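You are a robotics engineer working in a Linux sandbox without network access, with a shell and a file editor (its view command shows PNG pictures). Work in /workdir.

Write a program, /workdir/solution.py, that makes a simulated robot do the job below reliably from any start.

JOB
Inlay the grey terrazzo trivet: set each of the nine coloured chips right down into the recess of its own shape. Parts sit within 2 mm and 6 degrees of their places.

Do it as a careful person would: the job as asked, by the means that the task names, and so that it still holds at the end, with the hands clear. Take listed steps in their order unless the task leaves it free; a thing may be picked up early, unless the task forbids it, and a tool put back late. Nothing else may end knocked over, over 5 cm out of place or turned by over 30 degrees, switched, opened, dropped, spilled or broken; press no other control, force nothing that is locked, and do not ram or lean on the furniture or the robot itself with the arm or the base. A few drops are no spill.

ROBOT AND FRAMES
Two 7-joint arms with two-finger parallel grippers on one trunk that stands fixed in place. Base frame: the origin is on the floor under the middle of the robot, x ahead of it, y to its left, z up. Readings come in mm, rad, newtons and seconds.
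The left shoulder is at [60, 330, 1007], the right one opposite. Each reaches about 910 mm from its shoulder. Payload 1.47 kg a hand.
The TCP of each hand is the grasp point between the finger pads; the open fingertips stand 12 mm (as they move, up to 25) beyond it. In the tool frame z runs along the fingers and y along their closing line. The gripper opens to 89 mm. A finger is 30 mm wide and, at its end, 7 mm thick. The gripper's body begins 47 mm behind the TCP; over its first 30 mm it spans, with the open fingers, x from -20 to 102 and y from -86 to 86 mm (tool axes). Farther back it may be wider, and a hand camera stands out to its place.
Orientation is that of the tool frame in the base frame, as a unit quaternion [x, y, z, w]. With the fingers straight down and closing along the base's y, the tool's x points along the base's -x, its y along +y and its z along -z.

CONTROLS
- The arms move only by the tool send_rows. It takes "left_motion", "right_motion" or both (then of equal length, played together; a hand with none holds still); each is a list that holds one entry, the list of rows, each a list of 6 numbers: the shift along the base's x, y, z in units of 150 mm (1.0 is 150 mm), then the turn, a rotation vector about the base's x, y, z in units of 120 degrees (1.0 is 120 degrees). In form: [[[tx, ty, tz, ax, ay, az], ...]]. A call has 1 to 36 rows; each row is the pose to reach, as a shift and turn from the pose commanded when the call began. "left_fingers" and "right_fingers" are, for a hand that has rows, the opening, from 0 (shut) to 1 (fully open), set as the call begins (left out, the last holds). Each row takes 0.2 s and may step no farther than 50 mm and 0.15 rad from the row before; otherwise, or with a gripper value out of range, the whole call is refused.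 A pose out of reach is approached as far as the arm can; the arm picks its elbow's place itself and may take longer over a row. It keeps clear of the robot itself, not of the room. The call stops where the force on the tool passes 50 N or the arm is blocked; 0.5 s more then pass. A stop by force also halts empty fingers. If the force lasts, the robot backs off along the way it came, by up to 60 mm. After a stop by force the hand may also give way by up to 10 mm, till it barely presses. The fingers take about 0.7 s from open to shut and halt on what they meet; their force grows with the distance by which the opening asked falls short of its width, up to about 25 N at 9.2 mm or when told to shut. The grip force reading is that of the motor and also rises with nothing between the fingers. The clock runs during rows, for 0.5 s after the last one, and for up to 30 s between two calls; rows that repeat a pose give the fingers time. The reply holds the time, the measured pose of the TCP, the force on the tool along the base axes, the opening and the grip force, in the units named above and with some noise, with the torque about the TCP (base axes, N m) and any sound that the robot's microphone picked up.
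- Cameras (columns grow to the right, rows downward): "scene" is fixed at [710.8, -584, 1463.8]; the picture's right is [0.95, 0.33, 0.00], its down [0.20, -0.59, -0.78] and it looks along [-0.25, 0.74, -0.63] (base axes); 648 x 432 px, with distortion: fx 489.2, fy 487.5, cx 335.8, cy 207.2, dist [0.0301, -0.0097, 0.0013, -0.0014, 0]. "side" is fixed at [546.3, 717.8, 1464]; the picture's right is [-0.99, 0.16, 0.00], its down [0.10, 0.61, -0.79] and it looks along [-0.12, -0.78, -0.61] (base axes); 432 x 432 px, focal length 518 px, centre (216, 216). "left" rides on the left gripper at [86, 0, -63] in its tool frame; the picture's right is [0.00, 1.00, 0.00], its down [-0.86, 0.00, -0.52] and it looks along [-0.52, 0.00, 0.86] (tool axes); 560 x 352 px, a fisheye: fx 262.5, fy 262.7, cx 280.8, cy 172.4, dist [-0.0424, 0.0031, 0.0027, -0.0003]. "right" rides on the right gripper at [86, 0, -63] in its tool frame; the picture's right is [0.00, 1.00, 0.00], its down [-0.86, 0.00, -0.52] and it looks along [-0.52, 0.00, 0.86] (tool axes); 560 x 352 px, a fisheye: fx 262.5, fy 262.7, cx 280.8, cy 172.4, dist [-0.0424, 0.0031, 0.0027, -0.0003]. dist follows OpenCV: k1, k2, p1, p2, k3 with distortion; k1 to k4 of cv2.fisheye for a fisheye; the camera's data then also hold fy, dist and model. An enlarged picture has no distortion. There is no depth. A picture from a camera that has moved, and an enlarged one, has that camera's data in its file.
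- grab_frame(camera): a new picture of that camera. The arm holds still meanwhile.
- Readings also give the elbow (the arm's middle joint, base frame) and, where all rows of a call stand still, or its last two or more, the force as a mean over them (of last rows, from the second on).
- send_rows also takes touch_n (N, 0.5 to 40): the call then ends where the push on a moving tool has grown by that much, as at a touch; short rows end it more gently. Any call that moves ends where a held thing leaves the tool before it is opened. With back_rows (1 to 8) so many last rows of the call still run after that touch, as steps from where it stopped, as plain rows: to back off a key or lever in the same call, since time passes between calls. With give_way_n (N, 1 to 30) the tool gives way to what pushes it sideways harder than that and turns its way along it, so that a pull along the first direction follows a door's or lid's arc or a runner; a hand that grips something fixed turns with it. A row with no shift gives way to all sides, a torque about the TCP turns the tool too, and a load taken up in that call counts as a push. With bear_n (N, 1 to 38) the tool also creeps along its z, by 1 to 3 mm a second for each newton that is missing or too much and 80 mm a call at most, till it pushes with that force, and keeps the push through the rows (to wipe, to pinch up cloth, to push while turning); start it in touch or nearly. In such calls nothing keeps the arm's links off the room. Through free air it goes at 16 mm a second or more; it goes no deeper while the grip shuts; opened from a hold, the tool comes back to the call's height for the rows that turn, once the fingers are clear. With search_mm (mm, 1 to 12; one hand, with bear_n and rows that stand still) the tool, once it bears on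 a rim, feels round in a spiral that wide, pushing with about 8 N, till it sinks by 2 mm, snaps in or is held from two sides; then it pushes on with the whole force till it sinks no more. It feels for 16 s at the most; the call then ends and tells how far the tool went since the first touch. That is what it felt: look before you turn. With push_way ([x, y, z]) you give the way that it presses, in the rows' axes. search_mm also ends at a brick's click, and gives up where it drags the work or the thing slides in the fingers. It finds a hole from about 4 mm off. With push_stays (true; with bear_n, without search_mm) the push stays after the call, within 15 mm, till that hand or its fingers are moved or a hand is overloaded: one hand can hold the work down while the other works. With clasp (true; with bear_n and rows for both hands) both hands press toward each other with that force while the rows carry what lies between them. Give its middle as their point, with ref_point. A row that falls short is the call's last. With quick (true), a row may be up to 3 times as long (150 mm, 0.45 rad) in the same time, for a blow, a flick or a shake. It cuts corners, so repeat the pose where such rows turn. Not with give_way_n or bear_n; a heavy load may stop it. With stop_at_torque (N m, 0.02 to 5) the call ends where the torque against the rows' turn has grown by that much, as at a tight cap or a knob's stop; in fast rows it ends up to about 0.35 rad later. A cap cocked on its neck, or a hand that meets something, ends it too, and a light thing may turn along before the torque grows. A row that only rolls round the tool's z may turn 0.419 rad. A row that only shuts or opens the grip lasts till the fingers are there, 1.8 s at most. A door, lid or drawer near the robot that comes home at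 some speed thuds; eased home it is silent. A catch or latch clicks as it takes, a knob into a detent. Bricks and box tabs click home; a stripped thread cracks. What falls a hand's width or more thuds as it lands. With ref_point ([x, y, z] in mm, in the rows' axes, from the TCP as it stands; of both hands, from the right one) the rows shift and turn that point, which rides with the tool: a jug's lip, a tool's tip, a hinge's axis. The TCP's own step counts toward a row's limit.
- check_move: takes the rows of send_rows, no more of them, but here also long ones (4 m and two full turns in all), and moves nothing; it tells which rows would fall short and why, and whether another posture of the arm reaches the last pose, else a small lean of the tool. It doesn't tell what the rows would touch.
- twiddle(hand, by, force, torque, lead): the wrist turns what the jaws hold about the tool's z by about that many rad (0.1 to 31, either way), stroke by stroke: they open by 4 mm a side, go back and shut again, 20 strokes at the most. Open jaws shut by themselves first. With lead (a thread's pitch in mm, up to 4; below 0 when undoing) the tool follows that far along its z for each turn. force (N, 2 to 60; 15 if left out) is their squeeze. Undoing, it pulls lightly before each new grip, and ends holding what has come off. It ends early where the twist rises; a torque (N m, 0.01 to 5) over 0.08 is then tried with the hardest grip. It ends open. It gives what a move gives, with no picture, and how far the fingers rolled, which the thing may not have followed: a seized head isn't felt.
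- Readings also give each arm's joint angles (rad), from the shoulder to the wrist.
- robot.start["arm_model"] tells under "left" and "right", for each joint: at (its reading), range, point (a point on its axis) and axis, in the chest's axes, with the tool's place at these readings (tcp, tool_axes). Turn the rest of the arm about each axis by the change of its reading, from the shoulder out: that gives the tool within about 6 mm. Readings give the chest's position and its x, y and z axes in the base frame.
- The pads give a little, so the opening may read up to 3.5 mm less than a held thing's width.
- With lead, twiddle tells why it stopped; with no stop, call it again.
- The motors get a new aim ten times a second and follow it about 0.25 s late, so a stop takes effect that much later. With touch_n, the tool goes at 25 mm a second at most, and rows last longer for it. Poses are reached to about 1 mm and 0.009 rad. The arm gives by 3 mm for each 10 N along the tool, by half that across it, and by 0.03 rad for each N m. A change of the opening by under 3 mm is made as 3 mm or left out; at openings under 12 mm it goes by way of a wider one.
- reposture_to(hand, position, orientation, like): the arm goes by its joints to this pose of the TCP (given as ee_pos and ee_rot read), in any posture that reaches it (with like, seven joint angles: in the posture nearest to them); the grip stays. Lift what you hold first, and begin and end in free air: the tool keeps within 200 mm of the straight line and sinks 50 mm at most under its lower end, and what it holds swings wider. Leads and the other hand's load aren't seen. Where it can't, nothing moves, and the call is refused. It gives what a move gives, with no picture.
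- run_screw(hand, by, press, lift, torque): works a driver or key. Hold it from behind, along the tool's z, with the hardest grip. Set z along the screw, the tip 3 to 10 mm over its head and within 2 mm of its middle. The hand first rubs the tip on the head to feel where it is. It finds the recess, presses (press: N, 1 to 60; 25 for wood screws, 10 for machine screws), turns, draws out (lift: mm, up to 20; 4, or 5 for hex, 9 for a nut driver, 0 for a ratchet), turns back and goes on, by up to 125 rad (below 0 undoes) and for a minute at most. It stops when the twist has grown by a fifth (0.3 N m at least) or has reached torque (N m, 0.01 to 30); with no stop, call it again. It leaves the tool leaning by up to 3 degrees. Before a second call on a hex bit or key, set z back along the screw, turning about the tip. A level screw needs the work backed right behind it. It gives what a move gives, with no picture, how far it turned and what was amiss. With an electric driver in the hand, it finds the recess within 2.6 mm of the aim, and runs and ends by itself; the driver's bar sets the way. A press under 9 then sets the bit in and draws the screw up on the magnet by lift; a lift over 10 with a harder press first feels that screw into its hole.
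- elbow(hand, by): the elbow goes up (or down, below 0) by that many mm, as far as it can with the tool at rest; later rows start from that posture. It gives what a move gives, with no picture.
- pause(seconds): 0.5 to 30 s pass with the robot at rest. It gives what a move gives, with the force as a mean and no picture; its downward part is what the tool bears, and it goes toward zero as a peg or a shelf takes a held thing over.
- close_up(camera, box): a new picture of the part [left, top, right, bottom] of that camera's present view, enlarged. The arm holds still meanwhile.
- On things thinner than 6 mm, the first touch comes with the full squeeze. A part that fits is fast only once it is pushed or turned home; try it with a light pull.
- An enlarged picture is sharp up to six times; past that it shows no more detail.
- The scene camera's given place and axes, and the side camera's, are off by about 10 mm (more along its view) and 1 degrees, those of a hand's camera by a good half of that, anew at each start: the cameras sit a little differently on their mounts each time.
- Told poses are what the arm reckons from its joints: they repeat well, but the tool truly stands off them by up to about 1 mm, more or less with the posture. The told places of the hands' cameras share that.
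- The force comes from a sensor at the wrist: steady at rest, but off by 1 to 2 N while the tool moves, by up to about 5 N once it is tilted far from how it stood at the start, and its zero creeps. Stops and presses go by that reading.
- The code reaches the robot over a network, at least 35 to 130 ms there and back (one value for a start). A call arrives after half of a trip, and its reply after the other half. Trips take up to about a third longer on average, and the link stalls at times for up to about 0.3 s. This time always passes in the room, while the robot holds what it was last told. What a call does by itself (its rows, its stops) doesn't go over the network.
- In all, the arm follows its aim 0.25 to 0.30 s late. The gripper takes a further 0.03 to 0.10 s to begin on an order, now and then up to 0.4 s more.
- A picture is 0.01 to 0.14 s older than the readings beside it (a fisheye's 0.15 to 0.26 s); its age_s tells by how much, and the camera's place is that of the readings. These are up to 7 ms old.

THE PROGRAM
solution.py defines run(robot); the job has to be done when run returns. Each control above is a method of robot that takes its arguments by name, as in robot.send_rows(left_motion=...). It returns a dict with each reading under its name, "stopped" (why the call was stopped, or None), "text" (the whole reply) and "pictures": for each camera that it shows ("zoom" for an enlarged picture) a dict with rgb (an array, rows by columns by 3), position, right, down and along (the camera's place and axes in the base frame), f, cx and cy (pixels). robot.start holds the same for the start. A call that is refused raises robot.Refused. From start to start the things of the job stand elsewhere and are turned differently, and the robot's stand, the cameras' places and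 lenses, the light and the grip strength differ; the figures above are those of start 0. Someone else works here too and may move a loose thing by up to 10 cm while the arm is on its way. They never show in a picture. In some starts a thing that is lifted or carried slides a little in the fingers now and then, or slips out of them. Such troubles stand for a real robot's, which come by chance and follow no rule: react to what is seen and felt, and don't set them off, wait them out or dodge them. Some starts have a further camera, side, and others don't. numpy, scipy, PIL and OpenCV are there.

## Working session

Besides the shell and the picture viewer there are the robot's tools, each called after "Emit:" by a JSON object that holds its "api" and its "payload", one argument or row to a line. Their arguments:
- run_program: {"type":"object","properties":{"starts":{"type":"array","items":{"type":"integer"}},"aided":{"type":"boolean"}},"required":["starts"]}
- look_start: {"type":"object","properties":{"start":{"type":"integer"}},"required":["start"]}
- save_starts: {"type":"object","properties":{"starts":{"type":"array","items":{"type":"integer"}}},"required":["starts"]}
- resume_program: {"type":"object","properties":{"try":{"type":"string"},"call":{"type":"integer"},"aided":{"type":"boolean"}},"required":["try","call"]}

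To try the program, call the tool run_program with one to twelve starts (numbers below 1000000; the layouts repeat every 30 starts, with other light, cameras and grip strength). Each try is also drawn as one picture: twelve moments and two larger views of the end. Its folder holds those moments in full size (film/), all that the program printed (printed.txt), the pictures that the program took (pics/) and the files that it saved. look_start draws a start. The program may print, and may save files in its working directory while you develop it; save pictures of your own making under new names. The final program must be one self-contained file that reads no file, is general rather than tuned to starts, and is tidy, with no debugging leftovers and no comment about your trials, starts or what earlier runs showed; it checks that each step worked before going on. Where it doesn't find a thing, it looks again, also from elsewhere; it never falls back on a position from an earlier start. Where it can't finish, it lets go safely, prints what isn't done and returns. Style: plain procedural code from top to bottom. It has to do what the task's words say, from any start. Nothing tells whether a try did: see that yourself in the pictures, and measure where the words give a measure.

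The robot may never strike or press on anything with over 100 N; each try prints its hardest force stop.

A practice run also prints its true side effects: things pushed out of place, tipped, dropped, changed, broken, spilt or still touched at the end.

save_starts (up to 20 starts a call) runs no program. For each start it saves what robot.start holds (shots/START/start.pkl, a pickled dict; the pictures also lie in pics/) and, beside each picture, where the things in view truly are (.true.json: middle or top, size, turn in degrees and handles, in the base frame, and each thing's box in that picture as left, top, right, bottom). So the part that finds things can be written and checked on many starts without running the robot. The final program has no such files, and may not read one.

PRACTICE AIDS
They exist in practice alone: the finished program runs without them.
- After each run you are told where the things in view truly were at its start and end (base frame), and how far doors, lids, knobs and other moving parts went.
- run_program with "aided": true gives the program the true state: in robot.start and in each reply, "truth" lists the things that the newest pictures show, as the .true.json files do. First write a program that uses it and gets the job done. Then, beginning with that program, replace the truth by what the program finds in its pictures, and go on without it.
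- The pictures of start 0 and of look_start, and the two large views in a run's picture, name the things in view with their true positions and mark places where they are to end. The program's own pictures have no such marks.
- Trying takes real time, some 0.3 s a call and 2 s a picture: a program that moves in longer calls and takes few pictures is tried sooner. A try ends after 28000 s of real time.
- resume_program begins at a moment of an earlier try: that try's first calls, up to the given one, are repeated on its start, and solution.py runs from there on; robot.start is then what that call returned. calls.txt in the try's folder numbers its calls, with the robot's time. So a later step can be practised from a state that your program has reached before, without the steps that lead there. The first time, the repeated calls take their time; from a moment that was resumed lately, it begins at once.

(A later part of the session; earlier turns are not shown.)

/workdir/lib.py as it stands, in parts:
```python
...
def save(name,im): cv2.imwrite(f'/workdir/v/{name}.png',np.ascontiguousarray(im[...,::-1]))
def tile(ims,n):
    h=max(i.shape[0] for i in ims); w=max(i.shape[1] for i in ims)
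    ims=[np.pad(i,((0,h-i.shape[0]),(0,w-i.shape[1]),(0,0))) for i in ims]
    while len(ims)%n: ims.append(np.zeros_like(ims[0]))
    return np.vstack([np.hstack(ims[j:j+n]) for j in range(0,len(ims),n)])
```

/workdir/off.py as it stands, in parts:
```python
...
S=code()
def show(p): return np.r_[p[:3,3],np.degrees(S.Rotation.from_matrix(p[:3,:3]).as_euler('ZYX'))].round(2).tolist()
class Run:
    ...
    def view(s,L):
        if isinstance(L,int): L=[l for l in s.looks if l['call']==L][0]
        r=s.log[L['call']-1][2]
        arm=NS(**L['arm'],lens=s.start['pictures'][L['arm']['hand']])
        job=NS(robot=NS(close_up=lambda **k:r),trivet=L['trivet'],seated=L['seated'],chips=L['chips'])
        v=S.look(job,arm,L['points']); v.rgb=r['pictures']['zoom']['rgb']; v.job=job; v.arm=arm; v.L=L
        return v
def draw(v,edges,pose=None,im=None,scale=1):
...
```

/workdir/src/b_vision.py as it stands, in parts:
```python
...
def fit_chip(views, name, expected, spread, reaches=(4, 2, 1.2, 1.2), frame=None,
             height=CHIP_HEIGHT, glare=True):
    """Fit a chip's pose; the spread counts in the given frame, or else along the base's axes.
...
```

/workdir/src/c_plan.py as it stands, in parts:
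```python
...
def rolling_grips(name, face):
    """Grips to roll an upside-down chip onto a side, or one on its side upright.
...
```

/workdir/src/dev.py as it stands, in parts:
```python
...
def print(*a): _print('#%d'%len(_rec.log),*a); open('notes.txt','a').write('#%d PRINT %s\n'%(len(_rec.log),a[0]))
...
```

Emit:
{"api": "run_program", "payload": {
  "starts": [60,61,62,63,64,65,66,67,69,71,74,77]
}}

```text
start 60: the program ran to its end; ended at 518 s after 278 calls; force stops 0; side effects: none; picture: runs/015_start60/film.png
truly, at the start (base frame, mm): grey terrazzo trivet middle [610.0, 50.0, 857.0], turned -90.0 degrees; red chip middle [559.0, -105.0, 858.0], turned -86.0 degrees; yellow chip middle [595.0, 231.0, 858.0], turned 61.0 degrees; teal chip middle [619.0, 294.0, 858.0], turned -20.0 degrees; purple chip middle [669.0, -181.0, 858.0], turned 106.0 degrees; orange chip middle [708.0, -101.0, 858.0], turned -103.0 degrees; green chip middle [519.0, 277.0, 858.0], turned 171.0 degrees; blue chip middle [530.0, -186.0, 858.0], turned -140.0 degrees; pink chip middle [684.0, 237.0, 858.0], turned 102.0 degrees; black chip middle [616.0, -114.0, 858.0], turned 109.0 degrees
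truly, at the end (base frame, mm): grey terrazzo trivet middle [610.0, 50.0, 857.0], turned -90.0 degrees; red chip middle [674.0, 116.0, 866.0], turned -70.0 degrees; yellow chip middle [674.0, 53.0, 866.0], turned 25.0 degrees; teal chip middle [671.0, -11.0, 866.0], turned -130.0 degrees; purple chip middle [610.0, 110.0, 866.0], turned -25.0 degrees; orange chip middle [610.0, 48.0, 866.0], turned -105.0 degrees; green chip middle [610.0, -12.0, 866.0], turned -40.0 degrees; blue chip middle [552.0, 111.0, 866.0], turned 70.0 degrees; pink chip middle [552.0, 54.0, 866.0], turned 110.0 degrees; black chip middle [548.0, -11.0, 866.0], turned 10.0 degrees
truly, parts that move: spray bottle trigger turns from 0 (shut) to 20 (open) degrees: -0 at the start, -0 to -0 on the way, -0 at the end
#43 Looking again: the red chip is not where it was.
#63 STUDY red [577.8, -171.78, 866.54] [582.61, -177.72, 866.44, -69.84, -0.26, -2.39] 0 2.41 -0.09 0.77 370.0
#88 STOP stopped in row 7 (right hand): the held thing left the tool; the commanded pose is now the measured one []
#88 Looking again: the black chip slipped out of the fingers.
#111 STUDY red [577.8, -171.78, 866.54] [582.48, -177.84, 866.81, -70.01, 1.03, -2.28] 0 2.51 0.28 0.76 364.0
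#118 STUDY black [595.8, -93.78, 866.54] [592.77, -87.86, 866.55, 85.13, 0.0, -0.2] 0 0.2 0.01 0.88 398.0
#278 All nine chips are set in.
calls 278 cpu 27 wall 789 clock 517.7

start 61: the program ran to its end; ended at 346 s after 196 calls; force stops 0; side effects: none; picture: runs/015_start61/film.png
truly, at the start (base frame, mm): grey terrazzo trivet middle [662.0, 54.0, 857.0], turned -88.0 degrees; red chip middle [597.0, -96.0, 858.0], turned 1.0 degrees; yellow chip middle [720.0, 268.0, 858.0], turned -169.0 degrees; teal chip middle [611.0, 325.0, 858.0], turned 66.0 degrees; purple chip middle [648.0, -185.0, 858.0], turned -146.0 degrees; orange chip middle [749.0, -195.0, 858.0], turned 4.0 degrees; green chip middle [621.0, 227.0, 858.0], turned 37.0 degrees; blue chip middle [573.0, -161.0, 858.0], turned 180.0 degrees; pink chip middle [686.0, 333.0, 858.0], turned 50.0 degrees; black chip middle [693.0, -110.0, 858.0], turned 5.0 degrees
truly, at the end (base frame, mm): grey terrazzo trivet middle [662.0, 54.0, 857.0], turned -88.0 degrees; red chip middle [724.0, 122.0, 866.0], turned -68.0 degrees; yellow chip middle [726.0, 58.0, 866.0], turned 27.0 degrees; teal chip middle [725.0, -5.0, 866.0], turned 52.0 degrees; purple chip middle [660.0, 114.0, 866.0], turned -23.0 degrees; orange chip middle [662.0, 53.0, 866.0], turned -104.0 degrees; green chip middle [664.0, -6.0, 866.0], turned -38.0 degrees; blue chip middle [601.0, 113.0, 866.0], turned 71.0 degrees; pink chip middle [603.0, 57.0, 866.0], turned 112.0 degrees; black chip middle [602.0, -8.0, 866.0], turned 11.0 degrees
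#196 All nine chips are set in.
calls 196 cpu 12 wall 539 clock 346.3

start 62: the program ran to its end; ended at 440 s after 235 calls; force stops 0; side effects: none; picture: runs/015_start62/film.png
truly, at the start (base frame, mm): grey terrazzo trivet middle [614.0, -53.0, 857.0], turned -91.0 degrees; red chip middle [533.0, -198.0, 858.0], turned -23.0 degrees; yellow chip middle [634.0, 117.0, 858.0], turned 140.0 degrees; teal chip middle [592.0, 198.0, 858.0], turned 90.0 degrees; purple chip middle [629.0, -327.0, 858.0], turned 51.0 degrees; orange chip middle [717.0, -270.0, 858.0], turned 60.0 degrees; green chip middle [544.0, 140.0, 858.0], turned -100.0 degrees; blue chip middle [535.0, -309.0, 858.0], turned -161.0 degrees; pink chip middle [669.0, 212.0, 858.0], turned 178.0 degrees; black chip middle [643.0, -217.0, 858.0], turned -78.0 degrees
truly, at the end (base frame, mm): grey terrazzo trivet middle [614.0, -53.0, 857.0], turned -91.0 degrees; red chip middle [678.0, 12.0, 866.0], turned -70.0 degrees; yellow chip middle [678.0, -52.0, 866.0], turned 25.0 degrees; teal chip middle [674.0, -115.0, 866.0], turned 49.0 degrees; purple chip middle [614.0, 7.0, 866.0], turned -26.0 degrees; orange chip middle [614.0, -55.0, 866.0], turned -106.0 degrees; green chip middle [613.0, -115.0, 866.0], turned -41.0 degrees; blue chip middle [556.0, 8.0, 866.0], turned 69.0 degrees; pink chip middle [556.0, -48.0, 866.0], turned 109.0 degrees; black chip middle [551.0, -113.0, 866.0], turned 9.0 degrees
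truly, parts that move: spray bottle trigger turns from 0 (shut) to 20 (open) degrees: -0 at the start, -0 to -0 on the way, -0 at the end
#46 Looking again: the orange chip is not where it was.
#65 STUDY orange [453.59, -121.4, 866.01] [454.57, -108.01, 843.32, -89.99, 0.1, -165.5] 1 14.5 -10.6 0.28 146.0
#74 STUDY orange [713.36, -271.89, 866.01] [717.09, -270.54, 866.66, 60.11, -0.06, 1.28] 0 1.28 0.65 0.98 484.0
#235 All nine chips are set in.
calls 235 cpu 22 wall 687 clock 440.0

start 63: the program ran to its end; ended at 4214 s after 2191 calls; force stops 0; side effects: none; picture: runs/015_start63/film.png
truly, at the start (base frame, mm): grey terrazzo trivet middle [613.0, 16.0, 857.0], turned -93.0 degrees; red chip middle [528.0, -129.0, 858.0], turned -118.0 degrees; yellow chip middle [620.0, 169.0, 858.0], turned 138.0 degrees; teal chip middle [517.0, 262.0, 858.0], turned 95.0 degrees; purple chip middle [600.0, -269.0, 858.0], turned -72.0 degrees; orange chip middle [704.0, -161.0, 858.0], turned -93.0 degrees; green chip middle [545.0, 165.0, 858.0], turned -150.0 degrees; blue chip middle [515.0, -215.0, 858.0], turned 134.0 degrees; pink chip middle [577.0, 259.0, 858.0], turned 129.0 degrees; black chip middle [633.0, -168.0, 858.0], turned 91.0 degrees
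truly, at the end (base frame, mm): grey terrazzo trivet middle [613.0, 16.0, 857.0], turned -93.0 degrees; red chip middle [680.0, 78.0, 866.0], turned -73.0 degrees; yellow chip middle [677.0, 15.0, 866.0], turned 22.0 degrees; teal chip middle [700.0, 141.0, 861.0], turned 151.0 degrees; purple chip middle [600.0, -269.0, 858.0], turned -72.0 degrees; orange chip middle [704.0, -161.0, 858.0], turned -93.0 degrees; green chip middle [611.0, -45.0, 866.0], turned -43.0 degrees; blue chip middle [515.0, -215.0, 858.0], turned 134.0 degrees; pink chip middle [555.0, 24.0, 866.0], turned 107.0 degrees; black chip middle [633.0, -168.0, 858.0], turned 91.0 degrees
truly, parts that move: spray bottle trigger turns from 0 (shut) to 20 (open) degrees: -0 at the start, -0 to -0 on the way, -0 at the end
2.98, 866.4] [659.43, 171.5, 861.23, 149.83, 0.22, 89.46] 3 0.58 -0.25 0.97 452.0
#1980 STOP stopped in row 4 (left hand): the held thing left the tool; the commanded pose is now the measured one []
#1980 Looking again: the teal chip slipped out of the fingers.
#1999 STUDY teal [665.23, 158.98, 866.4] [666.37, 167.71, 861.34, 149.54, 0.28, 88.61] 3 1.42 -0.25 0.91 426.0
#2004 STOP stopped in row 5 (left hand): the held thing left the tool; the commanded pose is now the measured one []
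#2005 Looking again: the teal chip does not lie right in the fingers.
#2026 STUDY teal [665.23, 158.98, 866.4] [666.86, 167.11, 861.39, 150.07, 0.06, 90.0] 3 0.06 -0.01 0.97 452.0
#2033 STOP stopped in row 4 (left hand): the held thing left the tool; the commanded pose is now the measured one []
#2033 Looking again: the teal chip slipped out of the fingers.
#2053 STUDY teal [669.23, 156.98, 866.4] [669.87, 165.53, 861.1, 149.07, 0.14, 89.21] 3 0.8 -0.41 0.96 450.0
#2060 STOP stopped in row 4 (left hand): the held thing left the tool; the commanded pose is now the measured one []
#2060 Looking again: the teal chip slipped out of the fingers.
#2080 STUDY teal [675.23, 152.98, 866.4] [675.96, 162.65, 861.59, 148.35, 0.2, 89.17] 3 0.86 0.08 0.96 448.0
#2087 STOP stopped in row 3 (left hand): the held thing left the tool; the commanded pose is now the measured one []
#2087 Looking again: the teal chip slipped out of the fingers.
#2107 STUDY teal [681.23, 150.98, 866.4] [682.94, 158.94, 861.6, 150.04, 0.23, 88.98] 3 1.05 0.06 0.91 424.0
#2114 STOP stopped in row 3 (left hand): the held thing left the tool; the commanded pose is now the measured one []
#2114 Looking again: the teal chip slipped out of the fingers.
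#2134 STUDY teal [689.23, 146.98, 866.4] [688.98, 155.71, 861.42, 150.7, 0.05, 89.84] 3 0.16 -0.0 1.0 468.0
#2141 STOP stopped in row 3 (left hand): the held thing left the tool; the commanded pose is now the measured one []
#2141 Looking again: the teal chip slipped out of the fingers.
#2162 STUDY teal [695.23, 142.98, 866.4] [695.89, 151.86, 861.59, 150.7, 0.07, 89.14] 3 0.87 0.07 0.92 432.0
#2169 STOP stopped in row 4 (left hand): the held thing left the tool; the commanded pose is now the measured one []
#2169 Looking again: the teal chip slipped out of the fingers.
#2189 STUDY teal [703.23, 138.98, 866.4] [703.43, 147.85, 861.21, 151.51, 0.18, 90.03] 3 0.18 -0.18 0.91 428.0
#2191 Not set in: teal, purple, orange, blue, black.
calls 2191 cpu 442 wall 5808 clock 4214.0

start 64: the program ran to its end; ended at 360 s after 198 calls; force stops 0; side effects: none; picture: runs/015_start64/film.png
truly, at the start (base frame, mm): grey terrazzo trivet middle [600.0, -64.0, 857.0], turned -97.0 degrees; red chip middle [519.0, -214.0, 858.0], turned -155.0 degrees; yellow chip middle [565.0, 99.0, 858.0], turned -64.0 degrees; teal chip middle [535.0, 235.0, 858.0], turned -27.0 degrees; purple chip middle [617.0, -313.0, 858.0], turned 51.0 degrees; orange chip middle [716.0, -249.0, 858.0], turned -52.0 degrees; green chip middle [498.0, 151.0, 858.0], turned -1.0 degrees; blue chip middle [529.0, -299.0, 858.0], turned -66.0 degrees; pink chip middle [627.0, 143.0, 858.0], turned 95.0 degrees; black chip middle [612.0, -219.0, 858.0], turned -104.0 degrees
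truly, at the end (base frame, mm): grey terrazzo trivet middle [600.0, -64.0, 857.0], turned -97.0 degrees; red chip middle [671.0, -7.0, 866.0], turned -77.0 degrees; yellow chip middle [664.0, -69.0, 866.0], turned 18.0 degrees; teal chip middle [654.0, -132.0, 866.0], turned -137.0 degrees; purple chip middle [607.0, -4.0, 866.0], turned -32.0 degrees; orange chip middle [600.0, -66.0, 866.0], turned -112.0 degrees; green chip middle [593.0, -125.0, 866.0], turned -47.0 degrees; blue chip middle [549.0, 3.0, 866.0], turned 63.0 degrees; pink chip middle [541.0, -53.0, 866.0], turned 103.0 degrees; black chip middle [531.0, -118.0, 866.0], turned 3.0 degrees
truly, parts that move: spray bottle trigger turns from 0 (shut) to 20 (open) degrees: -0 at the start, -0 to -0 on the way, -0 at the end
#198 All nine chips are set in.
calls 198 cpu 12 wall 610 clock 359.9

start 65: the program ran to its end; ended at 632 s after 343 calls; force stops 0; side effects: none; picture: runs/015_start65/film.png
truly, at the start (base frame, mm): grey terrazzo trivet middle [640.0, 35.0, 857.0], turned -88.0 degrees; red chip middle [594.0, -116.0, 858.0], turned -7.0 degrees; yellow chip middle [683.0, 200.0, 858.0], turned -176.0 degrees; teal chip middle [621.0, 302.0, 858.0], turned -69.0 degrees; purple chip middle [688.0, -199.0, 858.0], turned 89.0 degrees; orange chip middle [774.0, -148.0, 858.0], turned -78.0 degrees; green chip middle [624.0, 187.0, 858.0], turned -90.0 degrees; blue chip middle [631.0, -203.0, 858.0], turned -98.0 degrees; pink chip middle [733.0, 284.0, 858.0], turned -131.0 degrees; black chip middle [687.0, -107.0, 858.0], turned 89.0 degrees
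truly, at the end (base frame, mm): grey terrazzo trivet middle [640.0, 35.0, 857.0], turned -88.0 degrees; red chip middle [702.0, 102.0, 866.0], turned -68.0 degrees; yellow chip middle [704.0, 39.0, 866.0], turned 27.0 degrees; teal chip middle [703.0, -23.0, 866.0], turned -128.0 degrees; purple chip middle [638.0, 95.0, 866.0], turned -24.0 degrees; orange chip middle [640.0, 32.0, 866.0], turned -103.0 degrees; green chip middle [643.0, -27.0, 866.0], turned -38.0 degrees; blue chip middle [579.0, 94.0, 866.0], turned 71.0 degrees; pink chip middle [581.0, 38.0, 866.0], turned 112.0 degrees; black chip middle [580.0, -28.0, 866.0], turned 11.0 degrees
truly, parts that move: spray bottle trigger turns from 0 (shut) to 20 (open) degrees: -0 at the start, -0 to -0 on the way, -0 at the end
#130 STOP stopped in row 5 (right hand): the held thing left the tool; the commanded pose is now the measured one []
#130 Looking again: the blue chip slipped out of the fingers.
#150 STUDY blue [635.79, -196.79, 865.74] [631.49, -206.18, 866.43, -93.13, 0.33, 1.0] 0 1.05 0.69 0.98 464.0
#175 STOP stopped in row 10 (right hand): the held thing left the tool; the commanded pose is now the measured one []
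#175 Looking again: the blue chip slipped out of the fingers.
#197 STUDY blue [627.79, -128.79, 865.74] [616.23, -131.88, 865.99, -141.39, -0.27, -1.57] 0 1.6 0.26 1.0 472.0
#223 STOP stopped in row 6 (right hand): the held thing left the tool; the commanded pose is now the measured one []
#223 Looking again: the purple chip slipped out of the fingers.
#246 STUDY purple [657.79, -136.79, 865.74] [665.02, -133.67, 865.77, 66.99, -2.27, 2.89] 0 3.67 0.05 0.82 386.0
#254 STOP stopped in row 6 (right hand): the held thing left the tool; the commanded pose is now the measured one []
#254 Looking again: the orange chip slipped out of the fingers.
#274 STUDY purple [657.79, -136.79, 865.74] [664.81, -133.23, 865.6, 67.65, -2.18, 0.65] 0 2.27 -0.13 0.88 416.0
#281 STUDY orange [699.79, -73.79, 865.74] [704.29, -83.07, 871.61, -93.22, 22.6, -2.42] 0 22.72 -0.49 0.86 446.0
#302 STUDY orange [686.57, -194.96, 865.74] [687.27, -196.84, 866.55, -96.27, 1.34, 0.8] 0 1.56 0.81 0.81 386.0
#343 All nine chips are set in.
calls 343 cpu 35 wall 909 clock 631.6

start 66: the program ran to its end; ended at 743 s after 392 calls; force stops 0; side effects: none; picture: runs/015_start66/film.png
truly, at the start (base frame, mm): grey terrazzo trivet middle [645.0, 88.0, 857.0], turned -95.0 degrees; red chip middle [558.0, -77.0, 858.0], turned 170.0 degrees; yellow chip middle [717.0, 231.0, 858.0], turned -5.0 degrees; teal chip middle [617.0, 387.0, 858.0], turned 75.0 degrees; purple chip middle [687.0, -146.0, 858.0], turned -92.0 degrees; orange chip middle [745.0, -66.0, 858.0], turned -70.0 degrees; green chip middle [600.0, 286.0, 858.0], turned 12.0 degrees; blue chip middle [617.0, -161.0, 858.0], turned 19.0 degrees; pink chip middle [702.0, 387.0, 858.0], turned -43.0 degrees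; black chip middle [668.0, -75.0, 858.0], turned 8.0 degrees
truly, at the end (base frame, mm): grey terrazzo trivet middle [645.0, 88.0, 857.0], turned -95.0 degrees; red chip middle [714.0, 149.0, 866.0], turned -75.0 degrees; yellow chip middle [708.0, 86.0, 866.0], turned 21.0 degrees; teal chip middle [701.0, 23.0, 866.0], turned 46.0 degrees; purple chip middle [649.0, 148.0, 866.0], turned -30.0 degrees; orange chip middle [645.0, 87.0, 866.0], turned -110.0 degrees; green chip middle [640.0, 28.0, 866.0], turned -44.0 degrees; blue chip middle [591.0, 154.0, 866.0], turned 66.0 degrees; pink chip middle [587.0, 98.0, 866.0], turned 106.0 degrees; black chip middle [578.0, 33.0, 866.0], turned 5.0 degrees
truly, parts that move: spray bottle trigger turns from 0 (shut) to 20 (open) degrees: -0 at the start, -0 to -0 on the way, -0 at the end
#47 Looking again: the red chip is not where it was.
#69 STUDY red [620.48, -42.83, 865.6] [621.88, -51.24, 865.41, 162.24, 0.81, 4.39] 0 4.46 -0.17 0.74 338.0
#92 STOP stopped in row 5 (right hand): the held thing left the tool; the commanded pose is now the measured one []
#92 Looking again: the blue chip slipped out of the fingers.
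#112 STUDY red [624.48, -44.83, 867.02] [621.77, -51.3, 867.09, 160.92, 0.27, -1.76] 0 1.78 0.07 0.94 440.0
#121 STUDY blue [616.48, -179.83, 865.6] [620.77, -170.94, 865.78, 31.89, 0.51, 0.24] 0 0.56 0.18 0.75 368.0
#129 STOP stopped in row 6 (right hand): the held thing left the tool; the commanded pose is now the measured one []
#129 Looking again: the orange chip slipped out of the fingers.
#149 STUDY red [624.48, -44.83, 867.02] [621.95, -51.26, 867.49, 160.98, -0.06, -2.67] 0 2.67 0.48 0.92 436.0
#156 STUDY orange [686.48, 8.17, 867.02] [683.2, 4.3, 880.95, -86.68, 1.03, 1.32] 0 1.67 13.93 0.82 390.0
#165 STUDY blue [616.48, -179.83, 865.6] [620.53, -170.15, 865.65, 32.14, 0.75, -4.26] 0 4.32 0.07 0.66 322.0
#225 STOP stopped in row 15 (left hand): the held thing left the tool; the commanded pose is now the measured one []
#225 Looking again: the pink chip slipped out of the fingers.
#244 STUDY red [628.48, -53.83, 865.6] [621.45, -51.08, 865.21, 162.14, 0.61, 5.73] 0 5.76 -0.34 0.67 316.0
#251 STUDY blue [616.48, -179.83, 865.6] [620.97, -170.71, 865.81, 32.21, 1.59, 0.63] 0 1.71 0.22 0.65 326.0
#259 STUDY pink [580.48, 145.17, 867.02] [588.96, 152.24, 879.18, 117.41, -5.08, 15.7] 0 16.48 7.65 0.63 312.0
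#266 STOP stopped in row 4 (left hand): the held thing left the tool; the commanded pose is now the measured one []
#266 Looking again: the pink chip slipped out of the fingers.
#284 STUDY red [626.48, -53.83, 865.6] [621.55, -51.97, 865.31, 162.46, 0.83, 1.84] 0 2.02 -0.29 0.73 342.0
#291 STUDY blue [616.48, -179.83, 865.6] [621.17, -170.62, 866.05, 32.13, 1.44, 0.5] 0 1.53 0.46 0.73 370.0
#300 STUDY pink [564.48, 145.17, 867.02] [570.49, 151.4, 881.81, 138.0, -1.04, -2.59] 0 2.79 14.8 0.67 310.0
#392 All nine chips are set in.
calls 392 cpu 57 wall 1129 clock 743.2

start 67: the program ran to its end; ended at 443 s after 239 calls; force stops 0; side effects: none; picture: runs/015_start67/film.png
truly, at the start (base frame, mm): grey terrazzo trivet middle [615.0, 65.0, 857.0], turned -90.0 degrees; red chip middle [513.0, -104.0, 858.0], turned 101.0 degrees; yellow chip middle [644.0, 219.0, 858.0], turned -64.0 degrees; teal chip middle [504.0, 298.0, 858.0], turned -104.0 degrees; purple chip middle [591.0, -199.0, 858.0], turned 11.0 degrees; orange chip middle [698.0, -144.0, 858.0], turned -23.0 degrees; green chip middle [528.0, 212.0, 858.0], turned -146.0 degrees; blue chip middle [525.0, -186.0, 858.0], turned -49.0 degrees; pink chip middle [604.0, 288.0, 858.0], turned -66.0 degrees; black chip middle [582.0, -70.0, 858.0], turned 90.0 degrees
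truly, at the end (base frame, mm): grey terrazzo trivet middle [615.0, 65.0, 857.0], turned -90.0 degrees; red chip middle [679.0, 131.0, 866.0], turned -70.0 degrees; yellow chip middle [679.0, 68.0, 866.0], turned 26.0 degrees; teal chip middle [677.0, 4.0, 866.0], turned -129.0 degrees; purple chip middle [614.0, 125.0, 866.0], turned -24.0 degrees; orange chip middle [616.0, 63.0, 866.0], turned -105.0 degrees; green chip middle [616.0, 4.0, 866.0], turned -39.0 degrees; blue chip middle [557.0, 125.0, 866.0], turned 70.0 degrees; pink chip middle [557.0, 69.0, 866.0], turned 110.0 degrees; black chip middle [553.0, 4.0, 866.0], turned 10.0 degrees
#196 STOP stopped in row 5 (right hand): the held thing left the tool; the commanded pose is now the measured one []
#196 Looking again: the purple chip slipped out of the fingers.
#216 STUDY purple [567.96, -198.24, 866.44] [573.1, -203.53, 866.46, 17.42, -0.16, -0.12] 0 0.21 0.03 0.99 466.0
#239 All nine chips are set in.
calls 239 cpu 15 wall 707 clock 442.6

start 69: the program ran to its end; ended at 523 s after 293 calls; force stops 0; side effects: none; picture: runs/015_start69/film.png
truly, at the start (base frame, mm): grey terrazzo trivet middle [606.0, 13.0, 857.0], turned -91.0 degrees; red chip middle [575.0, -144.0, 858.0], turned 36.0 degrees; yellow chip middle [613.0, 172.0, 858.0], turned 177.0 degrees; teal chip middle [643.0, 284.0, 858.0], turned 7.0 degrees; purple chip middle [616.0, -233.0, 858.0], turned -166.0 degrees; orange chip middle [717.0, -169.0, 858.0], turned -170.0 degrees; green chip middle [519.0, 178.0, 858.0], turned -1.0 degrees; blue chip middle [520.0, -212.0, 858.0], turned 158.0 degrees; pink chip middle [703.0, 220.0, 858.0], turned -179.0 degrees; black chip middle [651.0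, -122.0, 858.0], turned 167.0 degrees
truly, at the end (base frame, mm): grey terrazzo trivet middle [607.0, 13.0, 857.0], turned -91.0 degrees; red chip middle [671.0, 78.0, 866.0], turned -70.0 degrees; yellow chip middle [671.0, 14.0, 866.0], turned 24.0 degrees; teal chip middle [667.0, -48.0, 866.0], turned -130.0 degrees; purple chip middle [608.0, 73.0, 866.0], turned -26.0 degrees; orange chip middle [607.0, 12.0, 866.0], turned -106.0 degrees; green chip middle [607.0, -48.0, 866.0], turned -41.0 degrees; blue chip middle [548.0, 75.0, 866.0], turned 69.0 degrees; pink chip middle [548.0, 18.0, 866.0], turned 109.0 degrees; black chip middle [544.0, -46.0, 866.0], turned 9.0 degrees
#200 STOP stopped in row 6 (right hand): the held thing left the tool; the commanded pose is now the measured one []
#200 Looking again: the green chip slipped out of the fingers.
#223 STUDY green [566.65, 82.92, 866.03] [570.01, 87.0, 887.68, 27.17, 22.15, -8.66] 0 23.71 13.76 0.88 428.0
#230 STOP stopped in row 4 (left hand): the held thing left the tool; the commanded pose is now the measured one []
#230 Looking again: the green chip slipped out of the fingers.
#248 STUDY green [560.65, 85.92, 866.39] [563.4, 91.83, 888.52, 39.27, 23.04, -4.7] 0 23.49 13.87 0.76 376.0
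#271 STUDY green [619.44, 208.59, 866.03] [622.08, 208.99, 866.53, 40.06, -0.07, -1.73] 0 1.73 0.5 0.98 452.0
#293 All nine chips are set in.
calls 293 cpu 23 wall 813 clock 523.2

start 71: the program ran to its end; ended at 483 s after 248 calls; force stops 0; side effects: none; picture: runs/015_start71/film.png
truly, at the start (base frame, mm): grey terrazzo trivet middle [655.0, -54.0, 857.0], turned -92.0 degrees; red chip middle [604.0, -202.0, 858.0], turned -29.0 degrees; yellow chip middle [667.0, 113.0, 858.0], turned -114.0 degrees; teal chip middle [621.0, 223.0, 858.0], turned -152.0 degrees; purple chip middle [660.0, -292.0, 858.0], turned 91.0 degrees; orange chip middle [753.0, -201.0, 858.0], turned 1.0 degrees; green chip middle [564.0, 138.0, 858.0], turned 132.0 degrees; blue chip middle [581.0, -264.0, 858.0], turned 26.0 degrees; pink chip middle [745.0, 175.0, 858.0], turned 101.0 degrees; black chip middle [786.0, -85.0, 858.0], turned 97.0 degrees
truly, at the end (base frame, mm): grey terrazzo trivet middle [655.0, -54.0, 857.0], turned -92.0 degrees; red chip middle [721.0, 9.0, 866.0], turned -72.0 degrees; yellow chip middle [719.0, -54.0, 866.0], turned 23.0 degrees; teal chip middle [714.0, -117.0, 866.0], turned -132.0 degrees; purple chip middle [656.0, 6.0, 866.0], turned -27.0 degrees; orange chip middle [656.0, -55.0, 866.0], turned -107.0 degrees; green chip middle [653.0, -115.0, 866.0], turned -42.0 degrees; blue chip middle [598.0, 10.0, 866.0], turned 68.0 degrees; pink chip middle [597.0, -48.0, 866.0], turned 108.0 degrees; black chip middle [591.0, -112.0, 866.0], turned 8.0 degrees
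truly, parts that move: spray bottle trigger turns from 0 (shut) to 20 (open) degrees: -0 at the start, -0 to -0 on the way, -0 at the end
#186 Looking again: the black chip is not where it was.
#207 STUDY black [787.61, -91.11, 865.6] [785.51, -84.29, 865.97, 96.61, 0.43, 3.12] 0 3.15 0.38 0.83 394.0
#225 STUDY black [669.15, -208.4, 865.6] [669.46, -207.35, 865.83, 96.92, 0.02, -0.09] 0 0.1 0.22 0.98 446.0
#248 All nine chips are set in.
calls 248 cpu 22 wall 712 clock 482.5

start 74: the program ran to its end; ended at 416 s after 226 calls; force stops 0; side effects: none; picture: runs/015_start74/film.png
truly, at the start (base frame, mm): grey terrazzo trivet middle [649.0, -42.0, 857.0], turned -92.0 degrees; red chip middle [556.0, -183.0, 858.0], turned 98.0 degrees; yellow chip middle [723.0, 146.0, 858.0], turned -94.0 degrees; teal chip middle [598.0, 199.0, 858.0], turned 37.0 degrees; purple chip middle [664.0, -303.0, 858.0], turned 9.0 degrees; orange chip middle [750.0, -236.0, 858.0], turned -80.0 degrees; green chip middle [594.0, 129.0, 858.0], turned -134.0 degrees; blue chip middle [560.0, -271.0, 858.0], turned 122.0 degrees; pink chip middle [668.0, 231.0, 858.0], turned 9.0 degrees; black chip middle [643.0, -201.0, 858.0], turned 172.0 degrees
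truly, at the end (base frame, mm): grey terrazzo trivet middle [649.0, -42.0, 857.0], turned -92.0 degrees; red chip middle [715.0, 21.0, 866.0], turned -72.0 degrees; yellow chip middle [713.0, -43.0, 866.0], turned 23.0 degrees; teal chip middle [708.0, -106.0, 866.0], turned 48.0 degrees; purple chip middle [651.0, 18.0, 866.0], turned -28.0 degrees; orange chip middle [649.0, -44.0, 866.0], turned -107.0 degrees; green chip middle [648.0, -104.0, 866.0], turned -42.0 degrees; blue chip middle [592.0, 21.0, 866.0], turned 67.0 degrees; pink chip middle [590.0, -36.0, 866.0], turned 108.0 degrees; black chip middle [586.0, -101.0, 866.0], turned 8.0 degrees
#226 All nine chips are set in.
calls 226 cpu 15 wall 638 clock 415.5

start 77: the program ran to its end; ended at 376 s after 207 calls; force stops 0; side effects: none; picture: runs/015_start77/film.png
truly, at the start (base frame, mm): grey terrazzo trivet middle [690.0, -37.0, 857.0], turned -87.0 degrees; red chip middle [616.0, -200.0, 858.0], turned -121.0 degrees; yellow chip middle [726.0, 110.0, 858.0], turned 80.0 degrees; teal chip middle [625.0, 218.0, 858.0], turned -93.0 degrees; purple chip middle [729.0, -300.0, 858.0], turned 2.0 degrees; orange chip middle [804.0, -179.0, 858.0], turned 142.0 degrees; green chip middle [650.0, 124.0, 858.0], turned 11.0 degrees; blue chip middle [615.0, -261.0, 858.0], turned 0.0 degrees; pink chip middle [731.0, 212.0, 858.0], turned -174.0 degrees; black chip middle [730.0, -214.0, 858.0], turned 81.0 degrees
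truly, at the end (base frame, mm): grey terrazzo trivet middle [691.0, -37.0, 857.0], turned -87.0 degrees; red chip middle [751.0, 31.0, 866.0], turned -67.0 degrees; yellow chip middle [754.0, -31.0, 866.0], turned 28.0 degrees; teal chip middle [755.0, -95.0, 866.0], turned -127.0 degrees; purple chip middle [688.0, 23.0, 866.0], turned -22.0 degrees; orange chip middle [690.0, -38.0, 866.0], turned -102.0 degrees; green chip middle [694.0, -98.0, 866.0], turned -37.0 degrees; blue chip middle [629.0, 22.0, 866.0], turned 73.0 degrees; pink chip middle [632.0, -35.0, 866.0], turned 113.0 degrees; black chip middle [632.0, -100.0, 866.0], turned 13.0 degrees
truly, parts that move: spray bottle trigger turns from 0 (shut) to 20 (open) degrees: -0 at the start, -0 to -0 on the way, -0 at the end
#179 TAMP yellow -0.07 15.0
#207 All nine chips are set in.
calls 207 cpu 14 wall 597 clock 375.7
```

```bash
cd /workdir; grep -v -E "search|cork|trivet" runs/015_start63/notes.txt | cut -c1-170 | sed -n '/teal left True/,$p' | head -50; echo; grep -E "orange" runs/015_start62/notes.txt | head -8| cut -c1-170;  grep -A3 "#44 \|#43 " runs/015_start62/notes.txt | head; echo;  grep -E "black" runs/015_start71/notes.txt | head -8| cut -c1-170; grep -B3 "#186 PRINT" runs/015_start71/notes.txt; cat runs/015_*/notes.txt | grep " recess " | python3 -c "
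import sys,re,numpy as np
from collections import defaultdict
d=defaultdict(list)
for l in sys.stdin:
    d[l.split()[2]].append(eval(l[l.index('['):l.index(']')+1])[:4]+[float(x) for x in l.split(']')[1].split()])
for k,a in d.items():
    a=np.array(a); print(k,len(a),a.mean(0).round(2),a.std(0).round(2),np.sort(a[:,4])[:6],np.sort(a[:,5])[:6])"
```

```text
#206 teal left True 10.75 [155.85, 8.0] [671.31, -47.52, 874.4, 47.31, 0.0, 0.0]
#208  hover [1.32, -0.38, -0.0, 0.86, 0.01, -0.0] 1.0 156.0
#209   lower 14 [-0.45, 0.09, 13.49, -0.06, -0.11, -0.11] 0.5
#210   lower 0 [-0.17, -0.14, 0.69, -0.06, -0.11, -0.11] 0.4
#212  grip -0.1 [0.01, 0.03, -0.0, -0.02, -0.0, -0.0] 1.0 80.0 -0.19
#214 STOP stopped in row 9 (left hand): the held thing left the tool; the commanded pose is now the measured one []
#214 PRINT Looking again: the teal chip slipped out of the fingers.
#235 STUDY teal [629.23, 128.98, 866.4] [629.17, 138.57, 861.51, 151.2, -0.04, 89.17] 3 0.83 -0.01 0.89 418.0
#235 teal left False 64.5 [151.2, -0.0] [574.33, 215.16, 861.4, 151.2, 0.0, 90.0]
#237  hover [-0.01, -0.0, 0.0, -0.0, 0.36, -0.01] 0.99 154.0
#238   lower 14 [-0.21, 13.89, -0.08, 0.09, 0.09, 0.15] 0.1
#239   lower 0 [-0.03, -0.31, 0.05, 0.09, 0.09, 0.15] 0.6
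#241  grip 0.0 [-0.03, -0.01, 0.32, -0.01, 0.48, -0.01] 1.0 56.0 -0.21
#244   lower 9 [0.15, 9.09, 0.6, 0.0, -0.26, -0.01] 0.0
#245   lower -3 [-0.06, 0.19, -0.2, 0.0, -0.26, -0.01] 0.5
#246   lower -3 [-0.03, 0.19, -0.06, 0.01, 0.21, -0.01] 0.8
#247   lower -8 [0.06, 0.09, -0.11, 0.01, 0.21, -0.01] 0.1
#255 STUDY teal [570.48, 208.15, 866.4] [574.01, 215.09, 861.27, 151.13, 0.17, 89.46] 3 0.57 -0.2 0.96 448.0
#255 teal left False 33.15 [-118.87, -0.0] [574.01, 207.31, 869.47, 76.57, 0.0, 27.0]
#257  hover [0.07, 0.01, 0.19, -0.04, 0.15, 0.01] 1.0 156.0
#258   lower 14 [0.06, 13.92, -0.25, 0.25, -0.21, 0.13] -0.3
#259   lower 0 [-0.05, -0.08, -0.07, 0.25, -0.21, 0.13] 0.3
#261  grip -2.6 [-1.52, -0.0, -0.45, 0.01, 0.29, -0.0] 0.54 44.0 -0.02
#262 STOP stopped in row 4 (left hand): the held thing left the tool; the commanded pose is now the measured one []
#262 PRINT Looking again: the teal chip slipped out of the fingers.
#281 STUDY teal [577.23, 206.98, 866.4] [577.63, 216.55, 861.52, 146.68, -0.03, 88.29] 3 1.71 -0.12 0.84 394.0
#284 reposture left [-0.35, -0.38, -0.01, 2.05, -0.0, 1.48, -0.52]
#284 teal left False 38.15 [-123.32, -0.0] [574.01, 207.31, 869.47, 76.57, 0.0, 27.0]
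#286  hover [-0.06, 0.01, 0.09, -0.04, 0.51, 0.01] 1.0 156.0
#287   lower 14 [-0.35, 14.43, 0.31, 0.1, -0.21, 0.09] -0.1
#288   lower 0 [0.33, 0.03, -0.12, 0.1, -0.21, 0.09] -0.1
#290  grip -2.2 [-1.32, -0.0, -0.27, 0.02, 0.14, -0.0] 0.73 60.0 -0.18
#291 STOP stopped in row 4 (left hand): the held thing left the tool; the commanded pose is now the measured one []
#291 PRINT Looking again: the teal chip slipped out of the fingers.
#310 STUDY teal [581.23, 202.98, 866.4] [583.34, 212.2, 861.23, 147.01, 0.22, 88.84] 3 1.18 -0.33 0.92 430.0
#310 teal left False 43.15 [-122.99, -0.0] [574.01, 207.31, 869.47, 76.57, 0.0, 27.0]
#312  hover [0.09, 0.01, 0.18, -0.04, 0.4, 0.0] 1.0 156.0
#313   lower 14 [0.4, 13.33, 0.38, -0.01, 0.08, 0.15] 0.3
#314   lower 0 [-0.35, 0.53, -0.79, -0.01, 0.08, 0.15] 0.0
#316  grip -2.6 [-1.48, -0.0, -0.49, 0.02, 0.47, -0.0] 0.72 58.0 -0.11
#317 STOP stopped in row 3 (left hand): the held thing left the tool; the commanded pose is now the measured one []
#317 PRINT Looking again: the teal chip slipped out of the fingers.
#337 STUDY teal [589.23, 198.98, 866.4] [590.07, 208.74, 861.2, 148.07, 0.14, 89.91] 3 0.17 -0.21 0.97 454.0
#337 teal left False 46.8 [-121.93, -0.0] [574.01, 207.31, 869.47, 76.57, 0.0, 27.0]
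#339  hover [0.16, 0.01, 0.47, -0.04, 0.16, 0.0] 1.0 156.0
#340   lower 14 [-0.6, 13.57, 0.13, 0.09, -0.07, 0.1] 0.6
#341   lower 0 [0.28, 0.07, 0.41, 0.09, -0.07, 0.1] 0.7
#343  grip -3.7 [-0.81, 0.0, -2.01, 0.01, 0.28, 0.0] 0.42 36.0 0.14
#344 STOP stopped in row 4 (left hand): the held thing left the tool; the commanded pose is now the measured one []
#344 PRINT Looking again: the teal chip slipped out of the fingers.

#23 search orange [717.42, -270.51, 866.01, 60.11, 0.01, -0.01] 0.6
#44 search orange [453.59, -121.4, 865.35, 90.78, 0.0, -0.0] 0.9
#44 orange left True 0.0 [-89.22, -0.0] [613.25, -54.49, 873.35, -105.35, 0.0, 0.0]
#46 PRINT Looking again: the orange chip is not where it was.
#65 STUDY orange [453.59, -121.4, 866.01] [454.57, -108.01, 843.32, -89.99, 0.1, -165.5] 1 14.5 -10.6 0.28 146.0
#74 STUDY orange [713.36, -271.89, 866.01] [717.09, -270.54, 866.66, 60.11, -0.06, 1.28] 0 1.28 0.65 0.98 484.0
#143 orange right True 0.0 [-29.89, -0.0] [613.25, -54.49, 874.01, -105.35, 0.0, 0.0]
#162  seated orange [0.65, 0.71, -0.0, -0.64, 0.0, -0.01] 0.8 134.0
#44 search orange [453.59, -121.4, 865.35, 90.78, 0.0, -0.0] 0.9
#44 orange left True 0.0 [-89.22, -0.0] [613.25, -54.49, 873.35, -105.35, 0.0, 0.0]
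#46  hover [2.19, 2.7, 0.0, -0.19, 0.0, 0.0] 0.24 42.0
#46 PRINT Looking again: the orange chip is not where it was.
#49 trivet 0.89 [613.36, -54.89, 863.25, 0.0, 0.0, 0.0] 1.0 1218.0 [613.06, -54.18, 863.27, -0.29, 0.21, 0.21]

#43 search black [784.3, -86.09, 867.63, 96.35, 0.01, 0.01] 1.0
#184 black right False 51.49 [169.24, 21.0] [669.15, -208.4, 865.6, 96.35, 0.0, 0.0]
#186 PRINT Looking again: the black chip is not where it was.
#207 STUDY black [787.61, -91.11, 865.6] [785.51, -84.29, 865.97, 96.61, 0.43, 3.12] 0 3.15 0.38 0.83 394.0
#207 black right False 52.57 [-161.31, 21.0] [669.15, -208.4, 865.6, 96.6, 0.0, 0.0]
#225 STUDY black [669.15, -208.4, 865.6] [669.46, -207.35, 865.83, 96.92, 0.02, -0.09] 0 0.1 0.22 0.98 446.0
#225 black right True 0.0 [-83.08, -0.0] [588.93, -113.15, 873.6, 7.79, 0.0, 0.0]
#242  seated black [0.81, -0.16, 0.0, 0.45, -0.0, -0.01] 0.63 98.0
#184 reposture left [-0.35, -0.38, -0.01, 2.04, -0.0, 1.48, -0.52]
#184 black right False 51.49 [169.24, 21.0] [669.15, -208.4, 865.6, 96.35, 0.0, 0.0]
#186  hover [1.39, 0.33, -0.01, -3.05, 0.01, 0.01] 0.24 40.0
#186 PRINT Looking again: the black chip is not where it was.
38 70 [ 4.000e-02 -4.000e-02 -5.000e-02  3.000e-02  9.100e-01  2.422e+02
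  1.000e-01] [6.100e-01 5.700e-01 4.000e-02 3.200e-01 7.000e-02 9.635e+01 7.000e-02] [0.71 0.75 0.77 0.78 0.79 0.81] [114. 114. 120. 120. 120. 120.]
18 30 [ 2.3000e-01 -1.1000e-01 -2.0000e-02 -7.0000e-02  9.2000e-01  1.4487e+02
  1.0000e-01] [6.600e-01 6.100e-01 2.000e-02 4.200e-01 6.000e-02 4.844e+01 9.000e-02] [0.74 0.82 0.84 0.84 0.85 0.87] [72. 84. 92. 94. 94. 96.]
28 4 [ 3.000e-01  6.000e-01 -8.000e-02 -9.000e-02  8.500e-01  2.475e+02
  1.200e-01] [1.800e-01 7.900e-01 1.000e-02 3.500e-01 1.300e-01 9.004e+01 4.000e-02] [0.62 0.91 0.92 0.95] [144. 174. 318. 354.]
```

```bash
cd /workdir; cat > t8.py <<'E'
from off import *
ims=[]
R=Run(15,62)
for L in R.looks:
    if L['by'][0]=='survey' or L['by'][1]=='survey' or L['call']==46:
        if L['call']<47: print(L['call'],L['by']); ims.append(cv2.resize(R.view(L).rgb,(420,330)))
R=Run(15,71); v=R.view(186); ims.append(cv2.resize(v.rgb,(420,330)))
L=v.L; print(show(L['chips']['black']))
f=S.fit_chip([v],'black',L['chips']['black'],S.LYING); print(show(f.pose),f.agreement)
ims.append(cv2.resize(draw(v,f.edges),(420,330)))
for L in R.looks:
    if L['by'][1]=='survey' and L['call']<40: print(L['call']); ims.append(cv2.resize(R.view(L).rgb,(420,330)))
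save('a',tile(ims,4))
for n in S.OUTLINE:
    print(n,sorted(round(g.cost-24) for g in S.rolling_grips(n,1) if g.hand=='left'))
E
python3 t8.py
```

```text
22 ['look_from', 'survey', 'prepare']
23 ['survey', 'prepare', 'run']
40 ['look_from', 'survey', 'prepare']
42 ['look_from', 'survey', 'find_chips']
44 ['look_from', 'survey', 'find_chips']
46 ['pick', 'do_step', 'do_step']
[784.3, -86.09, 865.6, 96.35, 0.0, 0.0]
[783.82, -84.74, 865.59, 93.3, 0.01, 0.01] 0.24390243902439024
22
39
red [23, 25, 56, 63, 82, 95, 100, 101, 132, 140, 146, 148]
yellow [23, 29, 36, 42, 46, 49, 65, 68, 86, 94, 109, 110, 125, 136, 160]
teal [66, 66, 91, 91, 112, 112, 114, 114, 133, 133, 141, 141]
purple [15, 22, 29, 31, 33, 34, 38, 47, 49, 66, 68, 70, 127, 134, 140, 156, 158, 159]
orange [12, 12, 26, 27, 28, 28, 28, 29, 34, 86, 93, 94, 95, 96, 158]
green [25, 29, 55, 72, 73, 74, 80, 88, 88, 89, 99, 107, 150, 151, 152, 153, 154, 157]
blue [12, 13, 13, 14, 31, 47, 76, 80, 81, 93, 97, 126]
pink [26, 42, 57, 57, 59, 60, 63, 101, 116, 123, 124, 126, 147, 155, 157]
black [26, 36, 45, 46, 53, 53, 85, 93, 99, 108, 119, 123, 132, 140, 162]
```

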